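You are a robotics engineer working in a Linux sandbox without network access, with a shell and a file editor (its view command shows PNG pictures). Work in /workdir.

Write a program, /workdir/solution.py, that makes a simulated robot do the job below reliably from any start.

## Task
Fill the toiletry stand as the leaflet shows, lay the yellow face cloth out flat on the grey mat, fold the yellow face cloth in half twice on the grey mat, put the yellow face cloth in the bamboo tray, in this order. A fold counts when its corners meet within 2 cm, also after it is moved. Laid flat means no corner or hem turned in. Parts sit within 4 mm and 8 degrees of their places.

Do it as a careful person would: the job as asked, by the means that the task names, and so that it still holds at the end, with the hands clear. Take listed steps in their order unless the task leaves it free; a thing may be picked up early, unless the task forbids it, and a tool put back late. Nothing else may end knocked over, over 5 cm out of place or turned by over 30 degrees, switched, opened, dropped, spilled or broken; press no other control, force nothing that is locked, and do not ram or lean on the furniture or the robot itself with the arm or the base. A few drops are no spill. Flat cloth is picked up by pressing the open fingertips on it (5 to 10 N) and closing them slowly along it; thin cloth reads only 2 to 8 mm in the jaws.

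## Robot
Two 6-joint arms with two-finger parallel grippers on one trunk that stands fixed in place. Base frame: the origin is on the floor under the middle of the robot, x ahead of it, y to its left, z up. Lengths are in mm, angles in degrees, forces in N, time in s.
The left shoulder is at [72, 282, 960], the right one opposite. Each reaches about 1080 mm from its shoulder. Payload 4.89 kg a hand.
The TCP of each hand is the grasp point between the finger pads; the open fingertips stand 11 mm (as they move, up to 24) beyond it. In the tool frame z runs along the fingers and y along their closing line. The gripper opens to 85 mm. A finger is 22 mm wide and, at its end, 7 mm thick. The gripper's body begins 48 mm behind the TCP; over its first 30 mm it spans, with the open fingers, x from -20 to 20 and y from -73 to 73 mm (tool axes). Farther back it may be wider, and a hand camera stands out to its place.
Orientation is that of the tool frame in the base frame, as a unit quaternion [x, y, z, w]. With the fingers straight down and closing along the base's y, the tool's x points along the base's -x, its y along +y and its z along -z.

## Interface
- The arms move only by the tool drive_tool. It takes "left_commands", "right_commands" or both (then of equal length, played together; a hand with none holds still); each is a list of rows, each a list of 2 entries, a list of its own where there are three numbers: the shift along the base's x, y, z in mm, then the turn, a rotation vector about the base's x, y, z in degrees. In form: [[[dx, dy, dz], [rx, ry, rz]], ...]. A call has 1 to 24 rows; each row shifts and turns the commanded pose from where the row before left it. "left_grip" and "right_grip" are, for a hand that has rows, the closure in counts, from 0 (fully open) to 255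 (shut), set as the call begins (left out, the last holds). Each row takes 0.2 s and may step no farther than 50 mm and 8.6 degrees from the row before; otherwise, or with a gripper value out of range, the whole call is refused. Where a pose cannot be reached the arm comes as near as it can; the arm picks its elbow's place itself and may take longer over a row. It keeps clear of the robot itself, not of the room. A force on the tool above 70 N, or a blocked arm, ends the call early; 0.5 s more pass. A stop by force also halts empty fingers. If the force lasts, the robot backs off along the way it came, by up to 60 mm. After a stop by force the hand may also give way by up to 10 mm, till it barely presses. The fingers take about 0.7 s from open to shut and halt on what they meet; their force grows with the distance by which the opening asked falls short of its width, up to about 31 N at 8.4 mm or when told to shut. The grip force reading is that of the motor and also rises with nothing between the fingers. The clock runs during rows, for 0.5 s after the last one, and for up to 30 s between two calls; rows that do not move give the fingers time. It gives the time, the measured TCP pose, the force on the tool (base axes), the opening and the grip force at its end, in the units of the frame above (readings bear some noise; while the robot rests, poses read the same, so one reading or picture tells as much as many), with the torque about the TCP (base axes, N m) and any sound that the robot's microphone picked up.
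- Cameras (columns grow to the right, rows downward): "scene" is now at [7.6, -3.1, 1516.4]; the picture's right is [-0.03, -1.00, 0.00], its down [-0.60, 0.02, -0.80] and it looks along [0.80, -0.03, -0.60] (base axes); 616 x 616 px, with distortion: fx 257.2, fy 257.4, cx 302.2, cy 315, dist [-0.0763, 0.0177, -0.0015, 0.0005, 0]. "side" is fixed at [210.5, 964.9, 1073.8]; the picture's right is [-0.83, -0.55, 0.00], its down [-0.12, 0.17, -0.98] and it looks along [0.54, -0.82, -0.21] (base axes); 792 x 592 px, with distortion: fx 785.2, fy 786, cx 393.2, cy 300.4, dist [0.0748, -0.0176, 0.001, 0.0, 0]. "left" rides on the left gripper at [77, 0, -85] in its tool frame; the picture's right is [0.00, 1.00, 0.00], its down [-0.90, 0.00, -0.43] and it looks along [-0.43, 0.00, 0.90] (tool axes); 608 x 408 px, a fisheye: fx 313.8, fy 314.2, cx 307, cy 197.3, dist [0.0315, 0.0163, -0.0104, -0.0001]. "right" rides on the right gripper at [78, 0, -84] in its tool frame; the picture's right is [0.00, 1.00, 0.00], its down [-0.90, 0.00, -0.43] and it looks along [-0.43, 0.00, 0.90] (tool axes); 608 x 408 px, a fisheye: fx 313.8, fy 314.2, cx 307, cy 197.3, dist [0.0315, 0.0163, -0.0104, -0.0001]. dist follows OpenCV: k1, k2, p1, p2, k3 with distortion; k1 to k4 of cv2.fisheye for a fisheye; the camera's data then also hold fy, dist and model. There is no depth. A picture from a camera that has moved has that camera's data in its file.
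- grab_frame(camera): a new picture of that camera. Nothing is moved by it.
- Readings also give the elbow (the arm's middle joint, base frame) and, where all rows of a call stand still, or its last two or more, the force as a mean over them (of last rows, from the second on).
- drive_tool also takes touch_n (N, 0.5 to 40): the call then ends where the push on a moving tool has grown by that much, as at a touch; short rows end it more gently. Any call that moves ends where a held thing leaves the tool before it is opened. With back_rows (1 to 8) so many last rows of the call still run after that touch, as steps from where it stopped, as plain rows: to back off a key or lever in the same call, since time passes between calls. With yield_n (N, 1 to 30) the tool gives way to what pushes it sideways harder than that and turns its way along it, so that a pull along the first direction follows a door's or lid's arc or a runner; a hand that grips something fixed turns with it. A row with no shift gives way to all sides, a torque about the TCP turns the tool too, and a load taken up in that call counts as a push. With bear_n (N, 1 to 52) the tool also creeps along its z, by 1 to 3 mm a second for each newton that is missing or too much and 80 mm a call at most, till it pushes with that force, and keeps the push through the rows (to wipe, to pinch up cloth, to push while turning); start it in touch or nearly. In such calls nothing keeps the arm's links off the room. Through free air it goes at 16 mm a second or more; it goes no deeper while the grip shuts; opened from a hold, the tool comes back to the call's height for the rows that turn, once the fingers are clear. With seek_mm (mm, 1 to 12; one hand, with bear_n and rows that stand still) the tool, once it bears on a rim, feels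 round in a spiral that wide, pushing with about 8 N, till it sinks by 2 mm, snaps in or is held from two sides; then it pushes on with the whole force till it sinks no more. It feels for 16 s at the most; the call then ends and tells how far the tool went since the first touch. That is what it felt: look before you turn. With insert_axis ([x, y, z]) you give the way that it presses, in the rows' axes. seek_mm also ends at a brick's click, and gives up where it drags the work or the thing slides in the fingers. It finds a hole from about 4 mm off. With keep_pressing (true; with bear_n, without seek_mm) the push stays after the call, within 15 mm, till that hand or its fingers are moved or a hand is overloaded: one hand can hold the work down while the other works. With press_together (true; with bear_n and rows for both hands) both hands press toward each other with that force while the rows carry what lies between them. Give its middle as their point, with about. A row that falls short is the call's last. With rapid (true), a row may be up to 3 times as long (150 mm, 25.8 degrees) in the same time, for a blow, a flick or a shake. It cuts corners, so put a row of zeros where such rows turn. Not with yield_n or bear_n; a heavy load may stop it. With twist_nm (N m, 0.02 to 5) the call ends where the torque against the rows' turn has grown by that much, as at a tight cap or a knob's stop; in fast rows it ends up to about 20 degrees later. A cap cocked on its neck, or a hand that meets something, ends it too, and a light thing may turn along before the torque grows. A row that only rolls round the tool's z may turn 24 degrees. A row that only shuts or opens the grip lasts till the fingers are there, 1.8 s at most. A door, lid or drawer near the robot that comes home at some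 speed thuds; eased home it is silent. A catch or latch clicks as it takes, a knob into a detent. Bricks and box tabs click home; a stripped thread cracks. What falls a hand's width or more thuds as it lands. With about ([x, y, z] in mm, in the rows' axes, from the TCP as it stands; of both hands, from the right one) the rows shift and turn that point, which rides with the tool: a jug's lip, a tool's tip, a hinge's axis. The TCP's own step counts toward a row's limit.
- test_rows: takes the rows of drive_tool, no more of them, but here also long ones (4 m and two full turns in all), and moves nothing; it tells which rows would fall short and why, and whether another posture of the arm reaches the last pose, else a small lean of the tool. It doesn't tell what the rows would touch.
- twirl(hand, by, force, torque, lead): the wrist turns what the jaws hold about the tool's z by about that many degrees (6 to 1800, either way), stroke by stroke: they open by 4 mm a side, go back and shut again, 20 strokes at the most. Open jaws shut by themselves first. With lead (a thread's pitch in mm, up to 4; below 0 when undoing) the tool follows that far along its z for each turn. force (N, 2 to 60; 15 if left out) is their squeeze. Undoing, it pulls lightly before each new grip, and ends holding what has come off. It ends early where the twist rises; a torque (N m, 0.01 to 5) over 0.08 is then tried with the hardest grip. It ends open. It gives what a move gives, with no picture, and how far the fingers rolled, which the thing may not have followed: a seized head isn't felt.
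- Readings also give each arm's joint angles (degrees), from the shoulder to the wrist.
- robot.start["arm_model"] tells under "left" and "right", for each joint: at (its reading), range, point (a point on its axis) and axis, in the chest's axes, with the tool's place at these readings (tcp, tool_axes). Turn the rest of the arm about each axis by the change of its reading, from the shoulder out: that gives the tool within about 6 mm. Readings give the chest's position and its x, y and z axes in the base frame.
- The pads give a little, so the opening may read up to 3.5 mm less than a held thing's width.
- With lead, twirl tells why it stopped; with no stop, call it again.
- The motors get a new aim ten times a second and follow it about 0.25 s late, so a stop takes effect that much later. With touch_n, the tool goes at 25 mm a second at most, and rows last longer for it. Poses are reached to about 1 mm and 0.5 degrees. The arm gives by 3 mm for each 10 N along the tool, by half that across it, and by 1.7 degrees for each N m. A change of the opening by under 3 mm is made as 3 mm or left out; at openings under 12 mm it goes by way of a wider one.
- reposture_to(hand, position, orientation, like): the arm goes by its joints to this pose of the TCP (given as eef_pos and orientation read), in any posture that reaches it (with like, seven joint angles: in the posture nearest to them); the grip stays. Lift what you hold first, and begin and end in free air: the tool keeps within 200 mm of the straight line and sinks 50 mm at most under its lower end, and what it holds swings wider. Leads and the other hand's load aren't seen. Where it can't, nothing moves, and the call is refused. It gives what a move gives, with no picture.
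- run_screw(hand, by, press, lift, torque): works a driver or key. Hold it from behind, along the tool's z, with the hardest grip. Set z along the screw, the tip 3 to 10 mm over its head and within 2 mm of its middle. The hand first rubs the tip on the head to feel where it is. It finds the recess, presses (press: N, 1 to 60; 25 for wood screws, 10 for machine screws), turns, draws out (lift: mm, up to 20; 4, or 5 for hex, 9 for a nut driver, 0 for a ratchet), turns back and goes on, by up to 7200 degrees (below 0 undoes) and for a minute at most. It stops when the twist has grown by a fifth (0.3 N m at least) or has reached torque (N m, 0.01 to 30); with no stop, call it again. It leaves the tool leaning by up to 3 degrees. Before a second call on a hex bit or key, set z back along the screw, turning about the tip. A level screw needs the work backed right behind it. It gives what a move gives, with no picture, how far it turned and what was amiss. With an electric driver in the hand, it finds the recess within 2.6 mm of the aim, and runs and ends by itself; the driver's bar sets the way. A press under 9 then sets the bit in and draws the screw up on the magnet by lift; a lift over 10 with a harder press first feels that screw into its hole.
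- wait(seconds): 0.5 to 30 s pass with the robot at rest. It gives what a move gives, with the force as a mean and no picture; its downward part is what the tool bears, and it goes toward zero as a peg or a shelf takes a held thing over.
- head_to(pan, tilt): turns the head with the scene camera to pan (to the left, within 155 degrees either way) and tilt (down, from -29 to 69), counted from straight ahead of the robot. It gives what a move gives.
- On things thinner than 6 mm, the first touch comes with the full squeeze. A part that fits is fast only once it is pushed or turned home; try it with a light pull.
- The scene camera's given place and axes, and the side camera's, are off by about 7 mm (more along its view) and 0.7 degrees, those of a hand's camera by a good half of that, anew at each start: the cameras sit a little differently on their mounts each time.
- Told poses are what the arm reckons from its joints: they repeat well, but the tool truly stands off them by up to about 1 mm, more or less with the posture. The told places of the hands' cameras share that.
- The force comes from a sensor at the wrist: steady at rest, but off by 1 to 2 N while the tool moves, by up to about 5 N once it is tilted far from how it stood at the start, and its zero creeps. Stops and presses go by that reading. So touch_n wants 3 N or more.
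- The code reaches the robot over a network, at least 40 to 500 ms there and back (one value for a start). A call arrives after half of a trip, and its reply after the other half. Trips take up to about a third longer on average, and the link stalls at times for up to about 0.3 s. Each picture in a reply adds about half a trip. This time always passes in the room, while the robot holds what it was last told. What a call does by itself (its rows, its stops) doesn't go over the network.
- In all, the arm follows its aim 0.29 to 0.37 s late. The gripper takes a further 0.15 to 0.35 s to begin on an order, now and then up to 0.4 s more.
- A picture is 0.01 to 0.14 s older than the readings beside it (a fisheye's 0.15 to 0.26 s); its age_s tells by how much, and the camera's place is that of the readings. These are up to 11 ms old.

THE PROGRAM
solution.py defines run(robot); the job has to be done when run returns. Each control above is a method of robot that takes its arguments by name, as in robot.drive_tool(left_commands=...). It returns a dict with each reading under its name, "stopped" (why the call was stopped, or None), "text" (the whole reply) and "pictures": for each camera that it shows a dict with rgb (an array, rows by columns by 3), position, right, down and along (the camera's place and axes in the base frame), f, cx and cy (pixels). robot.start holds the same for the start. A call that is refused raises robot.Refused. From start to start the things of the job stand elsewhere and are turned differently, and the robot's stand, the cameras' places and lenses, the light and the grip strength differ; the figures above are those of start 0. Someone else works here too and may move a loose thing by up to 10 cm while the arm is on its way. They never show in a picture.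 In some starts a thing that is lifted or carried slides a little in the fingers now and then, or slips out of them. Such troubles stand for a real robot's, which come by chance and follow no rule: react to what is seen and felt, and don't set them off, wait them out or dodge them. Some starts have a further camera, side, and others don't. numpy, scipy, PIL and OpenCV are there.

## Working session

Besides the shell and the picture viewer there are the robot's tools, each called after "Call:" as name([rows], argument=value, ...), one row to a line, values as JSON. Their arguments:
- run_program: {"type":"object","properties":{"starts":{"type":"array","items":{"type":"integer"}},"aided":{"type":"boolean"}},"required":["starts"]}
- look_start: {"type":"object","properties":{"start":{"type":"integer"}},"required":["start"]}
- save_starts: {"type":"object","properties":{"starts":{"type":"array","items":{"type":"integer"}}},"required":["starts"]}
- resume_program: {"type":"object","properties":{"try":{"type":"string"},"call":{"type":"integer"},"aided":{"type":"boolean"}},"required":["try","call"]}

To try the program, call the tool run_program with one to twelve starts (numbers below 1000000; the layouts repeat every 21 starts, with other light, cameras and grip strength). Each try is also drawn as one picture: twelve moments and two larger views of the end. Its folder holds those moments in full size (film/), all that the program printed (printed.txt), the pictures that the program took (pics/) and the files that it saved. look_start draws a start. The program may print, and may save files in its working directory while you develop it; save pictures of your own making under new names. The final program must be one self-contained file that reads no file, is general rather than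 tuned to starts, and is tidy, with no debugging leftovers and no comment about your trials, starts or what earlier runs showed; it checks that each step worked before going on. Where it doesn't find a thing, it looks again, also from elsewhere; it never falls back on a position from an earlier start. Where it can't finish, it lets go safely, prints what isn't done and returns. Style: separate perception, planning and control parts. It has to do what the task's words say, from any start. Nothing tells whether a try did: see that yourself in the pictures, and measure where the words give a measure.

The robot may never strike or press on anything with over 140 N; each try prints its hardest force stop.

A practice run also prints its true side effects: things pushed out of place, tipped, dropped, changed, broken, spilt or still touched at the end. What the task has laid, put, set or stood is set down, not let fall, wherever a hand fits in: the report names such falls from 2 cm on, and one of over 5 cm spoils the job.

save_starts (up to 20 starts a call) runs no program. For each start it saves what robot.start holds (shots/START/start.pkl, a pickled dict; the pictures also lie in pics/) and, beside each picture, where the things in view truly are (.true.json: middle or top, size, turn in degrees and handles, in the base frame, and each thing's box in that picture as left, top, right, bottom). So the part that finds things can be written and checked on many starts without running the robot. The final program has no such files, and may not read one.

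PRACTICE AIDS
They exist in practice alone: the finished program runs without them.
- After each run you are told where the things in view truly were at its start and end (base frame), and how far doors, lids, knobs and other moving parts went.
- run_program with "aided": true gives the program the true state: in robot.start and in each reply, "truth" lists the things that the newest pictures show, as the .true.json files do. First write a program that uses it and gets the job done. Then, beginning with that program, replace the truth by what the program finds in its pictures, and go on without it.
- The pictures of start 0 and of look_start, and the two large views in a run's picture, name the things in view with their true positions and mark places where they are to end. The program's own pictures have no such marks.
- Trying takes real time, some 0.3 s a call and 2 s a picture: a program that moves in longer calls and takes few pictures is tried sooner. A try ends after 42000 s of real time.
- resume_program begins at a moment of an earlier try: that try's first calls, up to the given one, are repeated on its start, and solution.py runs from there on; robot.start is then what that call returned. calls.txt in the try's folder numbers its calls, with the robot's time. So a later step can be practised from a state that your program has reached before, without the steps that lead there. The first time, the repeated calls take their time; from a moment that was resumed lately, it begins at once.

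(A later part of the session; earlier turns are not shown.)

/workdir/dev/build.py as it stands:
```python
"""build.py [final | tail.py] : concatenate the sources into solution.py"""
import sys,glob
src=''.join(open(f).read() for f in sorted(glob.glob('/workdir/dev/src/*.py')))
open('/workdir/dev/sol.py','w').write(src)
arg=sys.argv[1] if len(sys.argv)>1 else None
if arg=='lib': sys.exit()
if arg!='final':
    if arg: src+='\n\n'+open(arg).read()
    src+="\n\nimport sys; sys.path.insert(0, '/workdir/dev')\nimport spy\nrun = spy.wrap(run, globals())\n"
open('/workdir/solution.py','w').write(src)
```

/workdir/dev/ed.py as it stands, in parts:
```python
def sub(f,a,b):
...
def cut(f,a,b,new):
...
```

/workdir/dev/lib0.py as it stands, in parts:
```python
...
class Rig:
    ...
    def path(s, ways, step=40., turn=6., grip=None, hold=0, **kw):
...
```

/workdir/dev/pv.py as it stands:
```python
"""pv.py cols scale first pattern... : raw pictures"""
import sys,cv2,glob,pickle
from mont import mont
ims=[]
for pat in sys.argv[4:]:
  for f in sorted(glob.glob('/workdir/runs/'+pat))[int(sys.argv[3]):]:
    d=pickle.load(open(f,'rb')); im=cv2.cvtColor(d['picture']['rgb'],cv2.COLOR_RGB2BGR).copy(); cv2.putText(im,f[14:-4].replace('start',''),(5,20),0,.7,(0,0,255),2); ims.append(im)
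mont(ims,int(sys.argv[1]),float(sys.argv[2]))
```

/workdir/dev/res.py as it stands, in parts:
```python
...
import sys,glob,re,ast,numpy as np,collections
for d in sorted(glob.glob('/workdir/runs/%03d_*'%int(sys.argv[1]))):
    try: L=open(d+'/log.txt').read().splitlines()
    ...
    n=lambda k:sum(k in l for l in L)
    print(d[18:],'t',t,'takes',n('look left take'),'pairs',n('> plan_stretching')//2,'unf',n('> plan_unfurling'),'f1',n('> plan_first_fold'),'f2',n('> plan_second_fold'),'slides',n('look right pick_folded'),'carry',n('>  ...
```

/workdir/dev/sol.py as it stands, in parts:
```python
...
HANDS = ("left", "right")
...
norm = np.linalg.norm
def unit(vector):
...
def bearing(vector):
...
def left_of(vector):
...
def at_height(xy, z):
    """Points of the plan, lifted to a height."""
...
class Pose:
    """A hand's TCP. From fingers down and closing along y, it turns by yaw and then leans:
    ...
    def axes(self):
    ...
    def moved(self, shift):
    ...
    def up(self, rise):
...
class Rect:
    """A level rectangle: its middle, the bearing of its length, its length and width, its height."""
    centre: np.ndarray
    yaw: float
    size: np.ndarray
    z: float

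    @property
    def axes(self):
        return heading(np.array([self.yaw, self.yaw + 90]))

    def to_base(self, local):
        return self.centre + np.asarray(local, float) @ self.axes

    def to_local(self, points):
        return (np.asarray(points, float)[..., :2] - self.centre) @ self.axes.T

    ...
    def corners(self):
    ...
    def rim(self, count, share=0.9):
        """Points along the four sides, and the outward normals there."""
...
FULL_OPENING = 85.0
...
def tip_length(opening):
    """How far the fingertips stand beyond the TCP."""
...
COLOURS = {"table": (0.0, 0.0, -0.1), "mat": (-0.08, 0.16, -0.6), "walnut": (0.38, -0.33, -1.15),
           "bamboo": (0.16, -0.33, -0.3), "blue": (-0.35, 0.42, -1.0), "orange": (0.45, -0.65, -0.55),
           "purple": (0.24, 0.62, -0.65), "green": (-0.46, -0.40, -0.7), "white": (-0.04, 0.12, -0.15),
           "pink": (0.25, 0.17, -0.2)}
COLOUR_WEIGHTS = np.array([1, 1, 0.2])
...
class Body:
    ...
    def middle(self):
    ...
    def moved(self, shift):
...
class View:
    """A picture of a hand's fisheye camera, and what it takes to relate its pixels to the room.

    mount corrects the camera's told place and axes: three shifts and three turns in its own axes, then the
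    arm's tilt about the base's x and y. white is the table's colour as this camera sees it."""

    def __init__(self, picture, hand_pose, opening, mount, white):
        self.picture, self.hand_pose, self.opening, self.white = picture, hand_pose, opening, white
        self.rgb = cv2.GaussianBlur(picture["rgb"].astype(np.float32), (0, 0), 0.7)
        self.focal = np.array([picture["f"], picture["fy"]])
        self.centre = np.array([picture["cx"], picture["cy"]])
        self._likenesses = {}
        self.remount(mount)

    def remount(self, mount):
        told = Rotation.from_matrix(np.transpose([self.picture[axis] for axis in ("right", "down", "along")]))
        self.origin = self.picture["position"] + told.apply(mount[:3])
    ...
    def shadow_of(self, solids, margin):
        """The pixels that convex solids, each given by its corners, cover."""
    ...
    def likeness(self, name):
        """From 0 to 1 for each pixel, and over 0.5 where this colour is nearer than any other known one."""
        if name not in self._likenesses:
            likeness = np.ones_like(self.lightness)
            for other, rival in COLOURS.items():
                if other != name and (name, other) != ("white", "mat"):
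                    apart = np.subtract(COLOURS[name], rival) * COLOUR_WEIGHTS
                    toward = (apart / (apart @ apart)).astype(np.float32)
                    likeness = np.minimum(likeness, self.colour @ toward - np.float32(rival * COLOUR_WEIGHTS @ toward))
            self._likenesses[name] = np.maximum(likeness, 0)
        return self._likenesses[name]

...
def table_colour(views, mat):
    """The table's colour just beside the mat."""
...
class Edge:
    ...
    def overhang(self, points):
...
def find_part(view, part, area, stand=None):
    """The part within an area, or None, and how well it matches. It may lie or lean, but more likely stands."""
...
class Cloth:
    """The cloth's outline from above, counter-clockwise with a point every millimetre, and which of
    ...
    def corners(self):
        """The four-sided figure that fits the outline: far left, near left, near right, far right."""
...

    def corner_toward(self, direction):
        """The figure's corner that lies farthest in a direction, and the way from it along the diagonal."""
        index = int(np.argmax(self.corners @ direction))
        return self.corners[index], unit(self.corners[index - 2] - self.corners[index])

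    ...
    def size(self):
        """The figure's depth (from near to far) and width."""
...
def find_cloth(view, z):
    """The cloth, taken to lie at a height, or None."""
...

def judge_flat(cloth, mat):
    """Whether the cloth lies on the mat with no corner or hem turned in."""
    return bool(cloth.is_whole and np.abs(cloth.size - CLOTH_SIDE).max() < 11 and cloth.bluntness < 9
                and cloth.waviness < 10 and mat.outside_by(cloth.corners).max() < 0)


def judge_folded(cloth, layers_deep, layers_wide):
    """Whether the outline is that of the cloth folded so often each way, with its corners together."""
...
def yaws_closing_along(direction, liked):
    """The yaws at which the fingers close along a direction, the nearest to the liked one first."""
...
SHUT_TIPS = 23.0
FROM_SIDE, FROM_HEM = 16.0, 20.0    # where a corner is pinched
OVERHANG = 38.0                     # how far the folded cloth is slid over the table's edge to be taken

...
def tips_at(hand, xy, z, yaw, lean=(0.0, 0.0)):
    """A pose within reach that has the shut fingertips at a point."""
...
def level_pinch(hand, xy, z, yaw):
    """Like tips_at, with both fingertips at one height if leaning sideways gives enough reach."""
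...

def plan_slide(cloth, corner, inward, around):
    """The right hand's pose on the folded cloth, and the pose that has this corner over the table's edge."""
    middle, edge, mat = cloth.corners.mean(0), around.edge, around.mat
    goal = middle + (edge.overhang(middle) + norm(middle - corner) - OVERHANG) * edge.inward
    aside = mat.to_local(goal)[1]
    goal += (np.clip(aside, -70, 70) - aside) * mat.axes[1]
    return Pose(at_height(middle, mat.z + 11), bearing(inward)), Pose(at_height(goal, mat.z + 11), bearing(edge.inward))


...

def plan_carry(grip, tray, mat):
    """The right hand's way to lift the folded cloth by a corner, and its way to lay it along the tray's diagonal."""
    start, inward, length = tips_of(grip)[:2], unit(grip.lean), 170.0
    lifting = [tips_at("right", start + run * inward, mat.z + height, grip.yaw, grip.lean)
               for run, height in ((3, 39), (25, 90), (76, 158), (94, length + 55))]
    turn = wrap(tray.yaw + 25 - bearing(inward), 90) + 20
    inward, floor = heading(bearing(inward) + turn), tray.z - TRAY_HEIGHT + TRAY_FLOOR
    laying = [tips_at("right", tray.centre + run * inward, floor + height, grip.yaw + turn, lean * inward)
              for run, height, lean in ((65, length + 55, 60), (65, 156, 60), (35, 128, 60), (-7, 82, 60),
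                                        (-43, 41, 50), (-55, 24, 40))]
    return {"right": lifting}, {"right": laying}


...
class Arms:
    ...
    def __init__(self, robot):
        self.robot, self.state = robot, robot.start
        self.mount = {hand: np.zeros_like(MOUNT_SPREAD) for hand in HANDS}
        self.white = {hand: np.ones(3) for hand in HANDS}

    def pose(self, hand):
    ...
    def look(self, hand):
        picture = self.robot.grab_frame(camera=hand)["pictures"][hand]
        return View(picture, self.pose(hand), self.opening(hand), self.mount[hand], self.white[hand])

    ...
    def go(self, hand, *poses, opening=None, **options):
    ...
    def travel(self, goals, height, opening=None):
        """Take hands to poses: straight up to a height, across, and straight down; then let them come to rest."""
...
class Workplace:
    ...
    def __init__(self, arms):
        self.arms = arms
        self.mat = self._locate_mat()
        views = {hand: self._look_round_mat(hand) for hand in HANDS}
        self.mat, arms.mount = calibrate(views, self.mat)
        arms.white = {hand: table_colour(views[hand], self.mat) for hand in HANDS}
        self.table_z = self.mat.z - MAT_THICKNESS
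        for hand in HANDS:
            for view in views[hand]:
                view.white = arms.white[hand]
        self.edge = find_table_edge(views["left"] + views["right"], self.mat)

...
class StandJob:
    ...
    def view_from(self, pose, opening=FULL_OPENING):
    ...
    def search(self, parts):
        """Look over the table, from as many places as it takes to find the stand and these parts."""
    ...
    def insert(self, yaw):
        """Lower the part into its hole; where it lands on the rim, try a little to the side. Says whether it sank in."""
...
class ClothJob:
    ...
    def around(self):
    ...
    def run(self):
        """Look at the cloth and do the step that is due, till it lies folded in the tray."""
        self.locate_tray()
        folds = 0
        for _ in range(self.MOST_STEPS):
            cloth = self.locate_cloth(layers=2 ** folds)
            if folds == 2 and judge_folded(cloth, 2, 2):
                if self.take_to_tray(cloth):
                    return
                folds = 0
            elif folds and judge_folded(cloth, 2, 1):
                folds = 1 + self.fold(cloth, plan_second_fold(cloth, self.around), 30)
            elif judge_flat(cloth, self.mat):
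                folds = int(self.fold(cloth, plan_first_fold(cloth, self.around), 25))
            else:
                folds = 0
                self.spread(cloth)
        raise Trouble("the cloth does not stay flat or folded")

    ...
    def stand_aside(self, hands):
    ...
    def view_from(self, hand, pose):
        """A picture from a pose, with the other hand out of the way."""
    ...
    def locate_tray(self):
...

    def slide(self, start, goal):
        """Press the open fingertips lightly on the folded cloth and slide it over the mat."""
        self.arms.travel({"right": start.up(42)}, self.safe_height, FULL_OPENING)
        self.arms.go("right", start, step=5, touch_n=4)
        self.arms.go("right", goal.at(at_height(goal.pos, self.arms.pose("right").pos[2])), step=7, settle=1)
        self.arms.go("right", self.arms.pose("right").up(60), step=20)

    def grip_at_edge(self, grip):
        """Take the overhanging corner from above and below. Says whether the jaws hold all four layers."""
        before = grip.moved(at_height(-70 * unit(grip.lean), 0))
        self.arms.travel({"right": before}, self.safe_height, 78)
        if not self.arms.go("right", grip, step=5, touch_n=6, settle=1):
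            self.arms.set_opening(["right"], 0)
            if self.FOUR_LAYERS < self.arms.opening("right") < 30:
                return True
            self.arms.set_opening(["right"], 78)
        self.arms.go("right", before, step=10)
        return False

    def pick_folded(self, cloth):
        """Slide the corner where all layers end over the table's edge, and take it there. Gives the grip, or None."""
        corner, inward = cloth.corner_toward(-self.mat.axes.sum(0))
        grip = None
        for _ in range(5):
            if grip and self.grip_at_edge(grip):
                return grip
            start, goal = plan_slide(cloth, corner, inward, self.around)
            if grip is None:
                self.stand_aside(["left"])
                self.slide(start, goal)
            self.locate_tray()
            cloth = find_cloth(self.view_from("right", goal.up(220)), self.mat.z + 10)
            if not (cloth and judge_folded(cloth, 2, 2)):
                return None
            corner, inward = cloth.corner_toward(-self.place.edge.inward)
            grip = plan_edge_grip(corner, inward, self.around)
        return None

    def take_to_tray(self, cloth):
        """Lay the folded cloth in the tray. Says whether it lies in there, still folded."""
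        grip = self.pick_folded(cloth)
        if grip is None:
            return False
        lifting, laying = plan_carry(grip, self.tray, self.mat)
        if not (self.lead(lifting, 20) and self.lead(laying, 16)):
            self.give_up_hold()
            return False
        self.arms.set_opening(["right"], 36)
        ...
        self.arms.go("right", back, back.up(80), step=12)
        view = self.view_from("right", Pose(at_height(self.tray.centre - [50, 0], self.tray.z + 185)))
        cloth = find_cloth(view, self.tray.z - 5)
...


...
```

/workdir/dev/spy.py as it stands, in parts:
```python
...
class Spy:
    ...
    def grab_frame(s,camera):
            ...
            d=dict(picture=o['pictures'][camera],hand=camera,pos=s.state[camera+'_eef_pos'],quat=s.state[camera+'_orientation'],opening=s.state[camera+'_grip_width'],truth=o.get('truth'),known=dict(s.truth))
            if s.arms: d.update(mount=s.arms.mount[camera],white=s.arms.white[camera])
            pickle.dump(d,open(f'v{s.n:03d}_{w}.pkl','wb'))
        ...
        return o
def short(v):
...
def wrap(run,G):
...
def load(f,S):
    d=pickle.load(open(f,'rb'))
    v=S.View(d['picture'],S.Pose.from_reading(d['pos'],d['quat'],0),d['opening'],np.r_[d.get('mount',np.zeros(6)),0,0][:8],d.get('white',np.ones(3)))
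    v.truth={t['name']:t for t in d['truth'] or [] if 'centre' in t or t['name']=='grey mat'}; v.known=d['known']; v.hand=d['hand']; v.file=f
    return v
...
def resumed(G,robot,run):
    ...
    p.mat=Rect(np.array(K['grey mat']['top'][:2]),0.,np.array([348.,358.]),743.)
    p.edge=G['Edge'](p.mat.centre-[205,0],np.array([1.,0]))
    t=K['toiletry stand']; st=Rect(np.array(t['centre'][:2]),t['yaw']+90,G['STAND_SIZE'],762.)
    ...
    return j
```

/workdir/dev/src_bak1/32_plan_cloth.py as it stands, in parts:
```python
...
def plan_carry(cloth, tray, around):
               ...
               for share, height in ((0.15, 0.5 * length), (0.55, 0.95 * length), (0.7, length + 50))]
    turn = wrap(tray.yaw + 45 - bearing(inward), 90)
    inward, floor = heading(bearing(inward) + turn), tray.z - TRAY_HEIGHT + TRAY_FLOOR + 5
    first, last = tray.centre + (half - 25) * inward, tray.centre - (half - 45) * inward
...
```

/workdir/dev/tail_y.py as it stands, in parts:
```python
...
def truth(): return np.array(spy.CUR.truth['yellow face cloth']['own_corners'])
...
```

```bash
cd /workdir/dev; cat queue.txt; echo; cut -c1-170 ../runs/050_start36/log.txt; ls ../runs/050_start36
```

```text
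slide='press',steps='s'
slide='press',rise=2,steps='s'
      C [[717, -149, 761], [724, -147, 768], [722, -148, 747], [726, -151, 752]] 0.27 784
VARIANT {'slide': 'push'}
[1] locate_cloth t=458 L[ 725.     9.6 1118.1] y-0 l[6 0] F[0 0 0] w85.3 g0 R[ 634.6 -430.4 1043.3] y0 l[0 0] F[0 1 0] w85.3 g0
[2] look left locate_cloth
   > find_cloth Cloth([144.1 143.6] b6.7 w4.5 whole=True [[864, -10], [720, -11], [719, -151], [863, -157]])
R start    xy  9 3d 21 [[4, -3, 5], [-5, -1, 14], [2, 1, 21]] [722, -148, 747] b44 [144.1 143.6] b6.7 w4.5 who
[3] stand_aside t=462 L[ 635.   429.8 1042.9] y-0 l[0 0] F[0 0 0] w85.3 g0
[4] run t=466 R[888.3 -83.6 799. ] y-0 l[0 0] F[-1  1  0] w85.3 g0
[5] run t=467 R[888.5 -83.9 767.3] y-0 l[0 0] F[0 1 0] w85.3 g0
[6] run t=469 R[888.5 -82.8 756.7] y-0 l[0 0] F[0 0 0] w85.3 g0 touch_n=4
[7] run t=474 R[743.8 -83.1 756.6] y-0 l[0 0] F[1 0 0] w85.3 g0
      C [[595, -153, 748], [600, -151, 758], [603, -151, 738], [605, -154, 743]] 0.26 786
[8] look right run
[9] run t=476 R[754.1 -82.6 816.6] y-0 l[0 0] F[-1  0  0] w85.3 g0
[10] run t=479 L[ 635.4  429.9 1043.4] y-0 l[0 0] F[-1  0  1] w85.3 g0 R[659.4 -83.1 973.2] y0 l[0 0] F[0 0 0] w85.3 g0
[11] look right run
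   > find_cloth Cloth([147.5 143.4] b4.6 w4.4 whole=True [[741, -9], [594, -14], [598, -153], [746, -157]])
R slid     xy 10 3d 20 [[2, -3, 5], [-8, -2, 11], [-3, 0, 20]] [603, -151, 738] b46 [147.5 143.4] b4.6 w4.4 who
[12] grip_at_edge t=484 R[ 559.4 -185.   761.2] y-45 l[42 43] F[0 2 1] w78.3 g0
[13] grip_at_edge t=487 R[ 608.7 -135.6  760.9] y-45 l[43 43] F[-1  2  0] w78.3 g0 touch_n=6
[14] grip_at_edge t=489 R[ 608.7 -135.5  761.7] y-45 l[43 43] F[0 3 3] w10.4 g28
      C [[597, -149, 771], [601, -148, 774], [611, -141, 758], [608, -149, 765]] 0.26 785
R grip 10.4 xy 16 3d 21 [[-3, -8, 7], [-14, -8, 13], [-10, -7, 16]] [611, -141, 758] b45 
   > plan_carry ({right:(Pose([ 610.4 -133.3  793.5] y-45 l[42. 43.]), Pose([ 625.9 -117.7  844.5] y-45 l[42. 43.]), Pose([661.9 -81.5 912.5] y-45 l[42. 43.]), Pose([674.
[15] lead t=493 R[674.7 -69.5 979.1] y-45 l[42 42] F[ 0  2 -1] w9.9 g28
      C [[663, -83, 988], [667, -82, 991], [677, -75, 976], [674, -83, 982]] 0.15 991
[16] lead t=498 R[ 787.8 -331.4  904. ] y-36 l[35 48] F[0 2 0] w9.9 g28
      C [[778, -346, 913], [782, -345, 916], [791, -336, 901], [789, -345, 907]] 0.16 916
[17] lead t=502 R[ 725.7 -416.3  788.3] y-36 l[24 32] F[1 1 1] w9.9 g28
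      C [[719, -427, 803], [723, -425, 804], [728, -422, 786], [728, -428, 794]] 0.26 804
[18] look right run
R laid     xy 10 3d 20 [[-1, -6, 8], [-10, -4, 17], [-5, -2, 17]] [728, -422, 786] b54 
[19] run t=504 R[ 725.6 -415.9  787.5] y-36 l[24 32] F[0 1 0] w36.0 g0
      C [[718, -431, 799], [722, -427, 802], [723, -430, 779], [726, -434, 788]] 0.26 802
R opened   xy  9 3d 23 [[2, -4, 9], [-5, 0, 20], [-1, 3, 23]] [723, -430, 779] b54 
[20] run t=507 R[ 706.1 -441.7  905.8] y-36 l[24 32] F[0 1 0] w36.0 g0
      C [[708, -443, 761], [713, -437, 769], [714, -440, 751], [719, -444, 754]] 0.27 780
[21] run t=510 L[ 635.6  430.2 1042.8] y-0 l[0 0] F[-1  0  0] w85.3 g0 R[ 717.8 -359.8  951.3] y-0 l[0 0] F[-1  0  1] w85.3 g0
[22] look right run
   > find_cloth Cloth([156.8 144.9] b10.1 w12.0 whole=True [[854, -281], [699, -303], [710, -448], [865, -426]])
R tray     xy 11 3d 18 [[5, -5, 3], [-6, -2, 10], [-1, 3, 18]] [714, -440, 751] b51 [156.8 144.9] b10.1 w12.0 w
R mid [14. -8.]
END
calls.txt
film
film.png
log.txt
pics
printed.txt
solution.py
v002_locate_cloth.pkl
v008_run.pkl
v011_run.pkl
v018_run.pkl
v022_run.pkl
```

```bash
cd /workdir/dev; python3 pv.py 2 1.0 0 '050_start36/v008*' '050_start36/v011*' '050_start36/v018*' '050_start36/v022*'
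```

```text
(no output)
```

View /tmp/m.png

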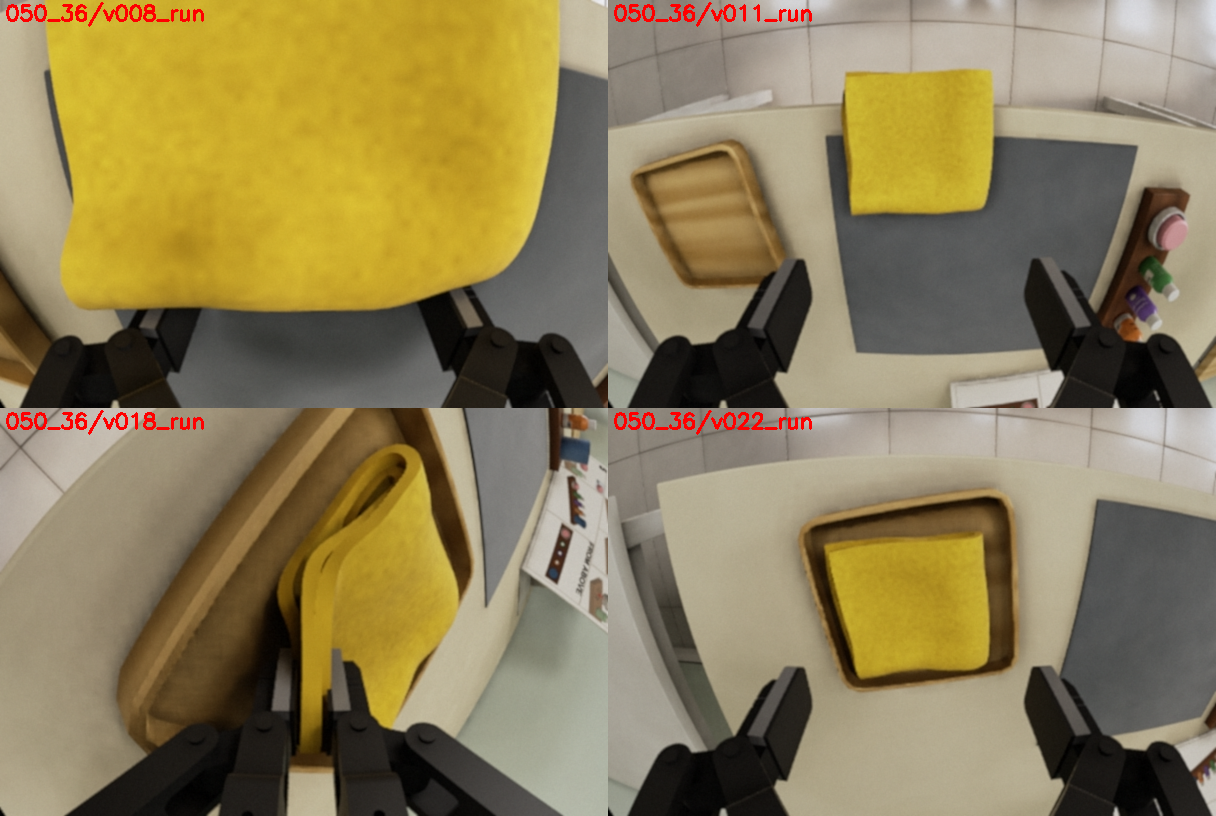

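```bash
cd /workdir/dev; cat ed.py; python3 - <<'E'
from ed import *
f='32_plan_cloth.py'
sub(f,"OVERHANG = 38.0                     # how far the folded cloth is slid over the table's edge to be taken","OVERHANG = 42.0                     # how far the folded cloth is pushed over the table's edge to be taken")
cut(f,"def plan_slide(","def plan_carry(",'''def plan_push(cloth, around):
    """The right hand's pose with the open fingertips behind the folded cloth's far crease, and the pose in which
    they have pushed its near hems over the table's edge."""
    far_left, near_left, near_right, far_right = cloth.corners
    edge, mat, crease = around.edge, around.mat, (far_left + far_right) / 2
    ahead, depth = unit(crease - (near_left + near_right) / 2), cloth.size[0]
    goal = crease + (edge.overhang(crease) + depth - OVERHANG) * edge.inward
    aside = mat.to_local(goal)[1]
    goal += (np.clip(aside, -90, 90) - aside) * mat.axes[1]
    poses = []
    for place, direction in ((crease + 25 * ahead, ahead), (goal + 11 * edge.inward, edge.inward)):
        pose = level_pinch("right", place, mat.z + 3, bearing(direction))
        poses.append(pose.moved((SHUT_TIPS - tip_length(FULL_OPENING)) * pose.axes[:, 2]).up(11 * abs(pose.axes[2, 0])))
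    return poses


def plan_edge_grip(cloth, around):
    """The right hand's pose with one finger under the corner where all layers end and one over it;
    None unless that corner overhangs enough."""
    corner, inward = cloth.corners[2], unit(cloth.corners[0] - cloth.corners[2])
    if around.edge.overhang(corner) < OVERHANG - 5:
        return None
    place = corner + 40 * inward + 5 * left_of(inward)
    return tips_at("right", place, around.mat.z + 6, yaws_closing_along(inward, -45)[0], 60 * inward)


''')
sub(f,"    turn = wrap(tray.yaw + 25 - bearing(inward), 90) + 20\n","    turn = wrap(tray.yaw + 45 - bearing(inward), 90)\n")
sub(f,"""    laying = [tips_at("right", tray.centre + run * inward, floor""","""    middle = tray.centre + 7 * left_of(inward)
    laying = [tips_at("right", middle + run * inward, floor""")
f='24_cloth.py'
cut(f,"    def corner_toward(","    @property\n    def size(","")
f='54_cloth.py'
cut(f,"    def slide(","    def grip_at_edge(",'''    def push(self, start, goal):
        """Set the open fingertips down behind the folded cloth and push it over the mat."""
        self.stand_aside(["left"])
        self.arms.travel({"right": start.up(42)}, self.safe_height, FULL_OPENING)
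        if not self.arms.go("right", start.up(1), step=4, touch_n=4):
            self.arms.go("right", start, goal, step=7, settle=1)
        pose = self.arms.pose("right").moved(at_height(10 * self.place.edge.inward, 3))
        self.arms.go("right", pose, pose.up(60), step=20)

''')
cut(f,"    def pick_folded(","    def take_to_tray(",'''    def pick_folded(self, cloth):
        """Push the folded cloth's hems over the table's edge, and take it there. Gives the grip, or None."""
        for _ in range(5):
            start, goal = plan_push(cloth, self.around)
            if plan_edge_grip(cloth, self.around) is None:
                self.push(start, goal)
            self.locate_tray()
            view = self.view_from("right", Pose(goal.pos + [-85, 0, 217]))
            cloth = find_cloth(view, self.mat.z + 10)
            if not (cloth and judge_folded(cloth, 2, 2)):
                return None
            grip = plan_edge_grip(cloth, self.around)
            if grip and self.grip_at_edge(grip):
                return grip
        return None

''')
sub(f,'''        view = self.view_from("right", Pose(at_height(self.tray.centre - [50, 0]''','''        self.locate_tray()
        view = self.view_from("right", Pose(at_height(self.tray.centre - [50, 0]''')
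f='20_view.py'
sub(f,'''white is the table's colour as this camera sees it."""

    def __init__(self, picture, hand_pose, opening, mount, white):
        self.picture, self.hand_pose, self.opening, self.white = picture, hand_pose, opening, white
''','''white is the table's colour as this camera sees it, and mat is the
    grey mat once that is found."""

    def __init__(self, picture, hand_pose, opening, mount, white, mat):
        self.picture, self.hand_pose, self.opening = picture, hand_pose, opening
        self.white, self.mat = white, mat
''')
sub(f,'''                if other != name and (name, other) != ("white", "mat"):
                    apart = np.subtract(COLOURS[name], rival) * COLOUR_WEIGHTS
                    toward = (apart / (apart @ apart)).astype(np.float32)
                    likeness = np.minimum(likeness, self.colour @ toward - np.float32(rival * COLOUR_WEIGHTS @ toward))
''','''                if other != name:
                    apart = np.subtract(COLOURS[name], rival) * COLOUR_WEIGHTS
                    toward = (apart / (apart @ apart)).astype(np.float32)
                    nearness = self.colour @ toward - np.float32(rival * COLOUR_WEIGHTS @ toward)
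                    if (name, other) == ("white", "mat"):  # off the mat, that grey is white in the shade
                        nearness[~self.shadow_of([at_height(self.mat.rim(8, 1.0)[0], self.mat.z)], 2)] = 1
                    likeness = np.minimum(likeness, nearness)
''')
f='40_control.py'
sub(f,'''        self.white = {hand: np.ones(3) for hand in HANDS}
''','''        self.white, self.mat = {hand: np.ones(3) for hand in HANDS}, None
''')
sub(f,"self.mount[hand], self.white[hand])","self.mount[hand], self.white[hand], self.mat)")
f='50_job.py'
sub(f,'''        arms.white = {hand: table_colour(views[hand], self.mat) for hand in HANDS}
''','''        arms.white, arms.mat = {hand: table_colour(views[hand], self.mat) for hand in HANDS}, self.mat
''')
s=open('spy.py').read()
s=s.replace("if s.arms: d.update(mount=s.arms.mount[camera],white=s.arms.white[camera])","if s.arms: d.update(mount=s.arms.mount[camera],white=s.arms.white[camera],mat=s.arms.mat and (s.arms.mat.centre,s.arms.mat.yaw,s.arms.mat.size,s.arms.mat.z))")
s=s.replace("d.get('white',np.ones(3)))\n","d.get('white',np.ones(3)),S.Rect(*d['mat']) if d.get('mat') else S.Rect(np.array(d['known']['grey mat']['top'][:2]),0.,np.array([348.,358.]),743.) if 'grey mat' in d['known'] else None)\n")
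s=s.replace("    p.edge=G","    arms.mat=p.mat; p.edge=G")
open('spy.py','w').write(s)
E
python3 build.py lib; cat > /tmp/t.py <<'E'
import sys; sys.path.insert(0,'/workdir/dev')
import sol as S,spy,glob,numpy as np
for f in sorted(glob.glob('/workdir/runs/049_start43/v1[89]*.pkl')):
    v=spy.load(f,S); c=v.mat.centre
    area=S.Rect(c+[45,320],0.,np.array([540.,1000]),740.)
    print(f[-18:],spy.short(S.find_part(v,S.DISH,area)),v.known['footed soap dish']['centre'])
E
python3 /tmp/t.py; cat bench.py | head -40
```

```text
def sub(f,a,b):
    s=open('/workdir/dev/src/'+f).read(); assert s.count(a)==1,(f,a,s.count(a)); open('/workdir/dev/src/'+f,'w').write(s.replace(a,b))
def cut(f,a,b,new):
    s=open('/workdir/dev/src/'+f).read(); i=s.index(a); j=s.index(b,i) if b else len(s); open('/workdir/dev/src/'+f,'w').write(s[:i]+new+s[j:])
3/v188_inspect.pkl (Body(soap dish, [750.9 -93.8 740. ], [0. 0. 1.], 0.00), 1.00) [749.0, -92.0, 759.0]
43/v190_search.pkl (Body(soap dish, [751.2 -93.6 740. ], [0. 0. 1.], 0.00), 1.00) [749.0, -92.0, 759.0]
43/v192_search.pkl (Body(soap dish, [750.7 -93.4 740. ], [0. 0. 1.], 0.00), 0.97) [749.0, -92.0, 759.0]
import sol as S,spy,numpy as np,glob,pickle,os
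from dataclasses import replace
NAMES={'mug':'tooth mug','lotion bottle':'lotion bottle','shower gel bottle':'shower gel bottle','shampoo bottle':'shampoo bottle','soap dish':'footed soap dish','soap':'round guest soap'}
def cases(kind,runs=('022','048'),parts=None):
    for r in runs:
        for f in sorted(glob.glob(f'/workdir/runs/{r}_*/v*_{kind}.pkl')):
            v=spy.load(f,S); best=None
            B={p:S.standing(p,v.truth[NAMES[p.name]]['centre'][:2],v.truth[NAMES[p.name]]['foot_top_z'][0]) for p in S.LEAFLET_ORDER if NAMES[p.name] in v.truth and v.truth[NAMES[p.name]]['tilt']<3}
            if not B: continue
            p=min(B,key=lambda p:np.linalg.norm(B[p].foot[:2]-v.hand_pose.pos[:2])-(5 if p is S.SOAP else 0))
            if np.linalg.norm(B[p].foot[:2]-v.hand_pose.pos[:2])>15 or (parts and p not in parts): continue
            yield v,B[p],[b for q,b in B.items() if q is not p]
```

```bash
cd /workdir/dev; cat > /tmp/t.py <<'E'
import sys; sys.path.insert(0,'/workdir/dev')
import sol as S,spy,glob,numpy as np
bad=n=0
for f in sorted(glob.glob('/workdir/runs/04[89]_*/v*_search.pkl')+glob.glob('/workdir/runs/022_*/v*_search.pkl')):
    v=spy.load(f,S); c=v.mat.centre
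    t=v.truth.get('footed soap dish')
    area=S.Rect(c+[45,320],0.,np.array([540.,1000]),740.)
    b,q=S.find_part(v,S.DISH,area); n+=1
    k=v.known['footed soap dish']['centre']
    if b is None or np.linalg.norm(b.middle[:2]-k[:2])>6: bad+=1; print(f[14:],spy.short(b),round(q,2),k,t is not None)
print(bad,n)
E
python3 /tmp/t.py
cat > stages.py <<'E'
"""stages.py run : true corner offsets (cloth frame) and perceived sizes after each stage"""
import sys,glob,numpy as np,re,ast
M={}
for r in sys.argv[1:]:
  for d in sorted(glob.glob('/workdir/runs/%03d_*'%int(r))):
    L=open(d+'/log.txt').read().splitlines(); out=[]; c=None; last=None; order=None; stage='fold2'
    for i,l in enumerate(L):
        if l.startswith('      C'): c=np.array(eval(l[8:l.rindex(']')+1]))
        if '> plan_second_fold' in l: order=None; stage='fold2'
        if '> plan_push' in l or '> plan_slide' in l: stage='push'
        if '> plan_carry' in l: stage='tray'
        if '> find_cloth Cloth([' in l: last=(re.sub(r'\s+',' ',l[l.index('(')+1:l.index(' whole')]),c,np.array(ast.literal_eval(l[l.index('[['):l.rindex(']]')+2]),float))
        m=re.search(r'> (judge_folded|judge_flat) (\w+)',l)
        if m and last and (m[2]=='True' or m[1]=='judge_folded'):
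            s,q,K=last; last=None
            if m[1]=='judge_flat': out.append(f'flat {s} z{(q[:,2]-746).tolist()}')
            elif np.ptp(q[:,:2],axis=0).max()>150:
                P=q[np.argsort(-q[:,1])]; o=[np.diff(p[np.argsort(p[:,2])],axis=0)[0].tolist() for p in (P[:2],P[2:])]; out.append(f'half {m[2][0]} {s} {o}'); M.setdefault('half',[]).append(o)
            else:
                if order is None: order=np.argsort(q[:,2])
                b=q[order].astype(float); D=q[:,None]-q[None]; K=np.roll(K,-np.linalg.norm(K-q[:,:2].mean(0),axis=1).argmin(),0); u=K[2]-K[0]; a=np.arctan2(u[1],u[0])-np.pi/4
                o=b[1:]-b[0]; o[:,:2]=o[:,:2]@np.array([[np.cos(a),-np.sin(a)],[np.sin(a),np.cos(a)]]); xy=np.linalg.norm(D[...,:2],axis=2).max()
                out.append(f'{stage:5s} {m[2][0]} {s} {o.round().astype(int).tolist()} xy{xy:.0f}')
                if xy<35: M.setdefault(stage,[]).append(o)
    if out: print(d[14:]); print('\n'.join('  '+o.replace(', ',',') for o in out))
for k,v in M.items(): print(k,len(v),'mean',np.mean(v,0).round(1).tolist(),'sd',np.std(v,0).round(1).tolist())
E
python3 stages.py 48 | tail -4; python3 build.py
```

```text
022_start10/v035_search.pkl None 0.21 [617.0, 399.0, 756.0] True
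049_start43/v173_search.pkl None 0.5 [637.0, 228.0, 765.0] True
049_start43/v175_search.pkl None 0.34 [637.0, 228.0, 765.0] True
049_start45/v033_search.pkl None 0.34 [657.0, 424.0, 756.0] True
4 120
half 4 mean [[-6.2, -11.5, 6.8], [2.0, -4.5, 7.2]] sd [[4.6, 4.7, 3.7], [2.4, 2.7, 3.3]]
fold2 4 mean [[1.6, -4.3, 5.2], [-3.6, -4.6, 12.5], [0.7, 2.8, 21.0]] sd [[2.5, 2.4, 0.4], [3.1, 4.1, 1.7], [3.0, 2.7, 1.9]]
push 4 mean [[0.6, -4.8, 5.2], [-6.0, -5.3, 11.5], [-6.8, 6.0, 21.0]] sd [[2.6, 2.3, 0.4], [3.2, 4.1, 2.7], [2.2, 3.6, 3.7]]
tray 4 mean [[2.4, -7.3, 4.8], [-3.7, -5.8, 11.8], [-5.2, 8.8, 19.8]] sd [[2.4, 3.4, 0.8], [3.8, 4.6, 1.5], [4.4, 2.5, 4.0]]
```

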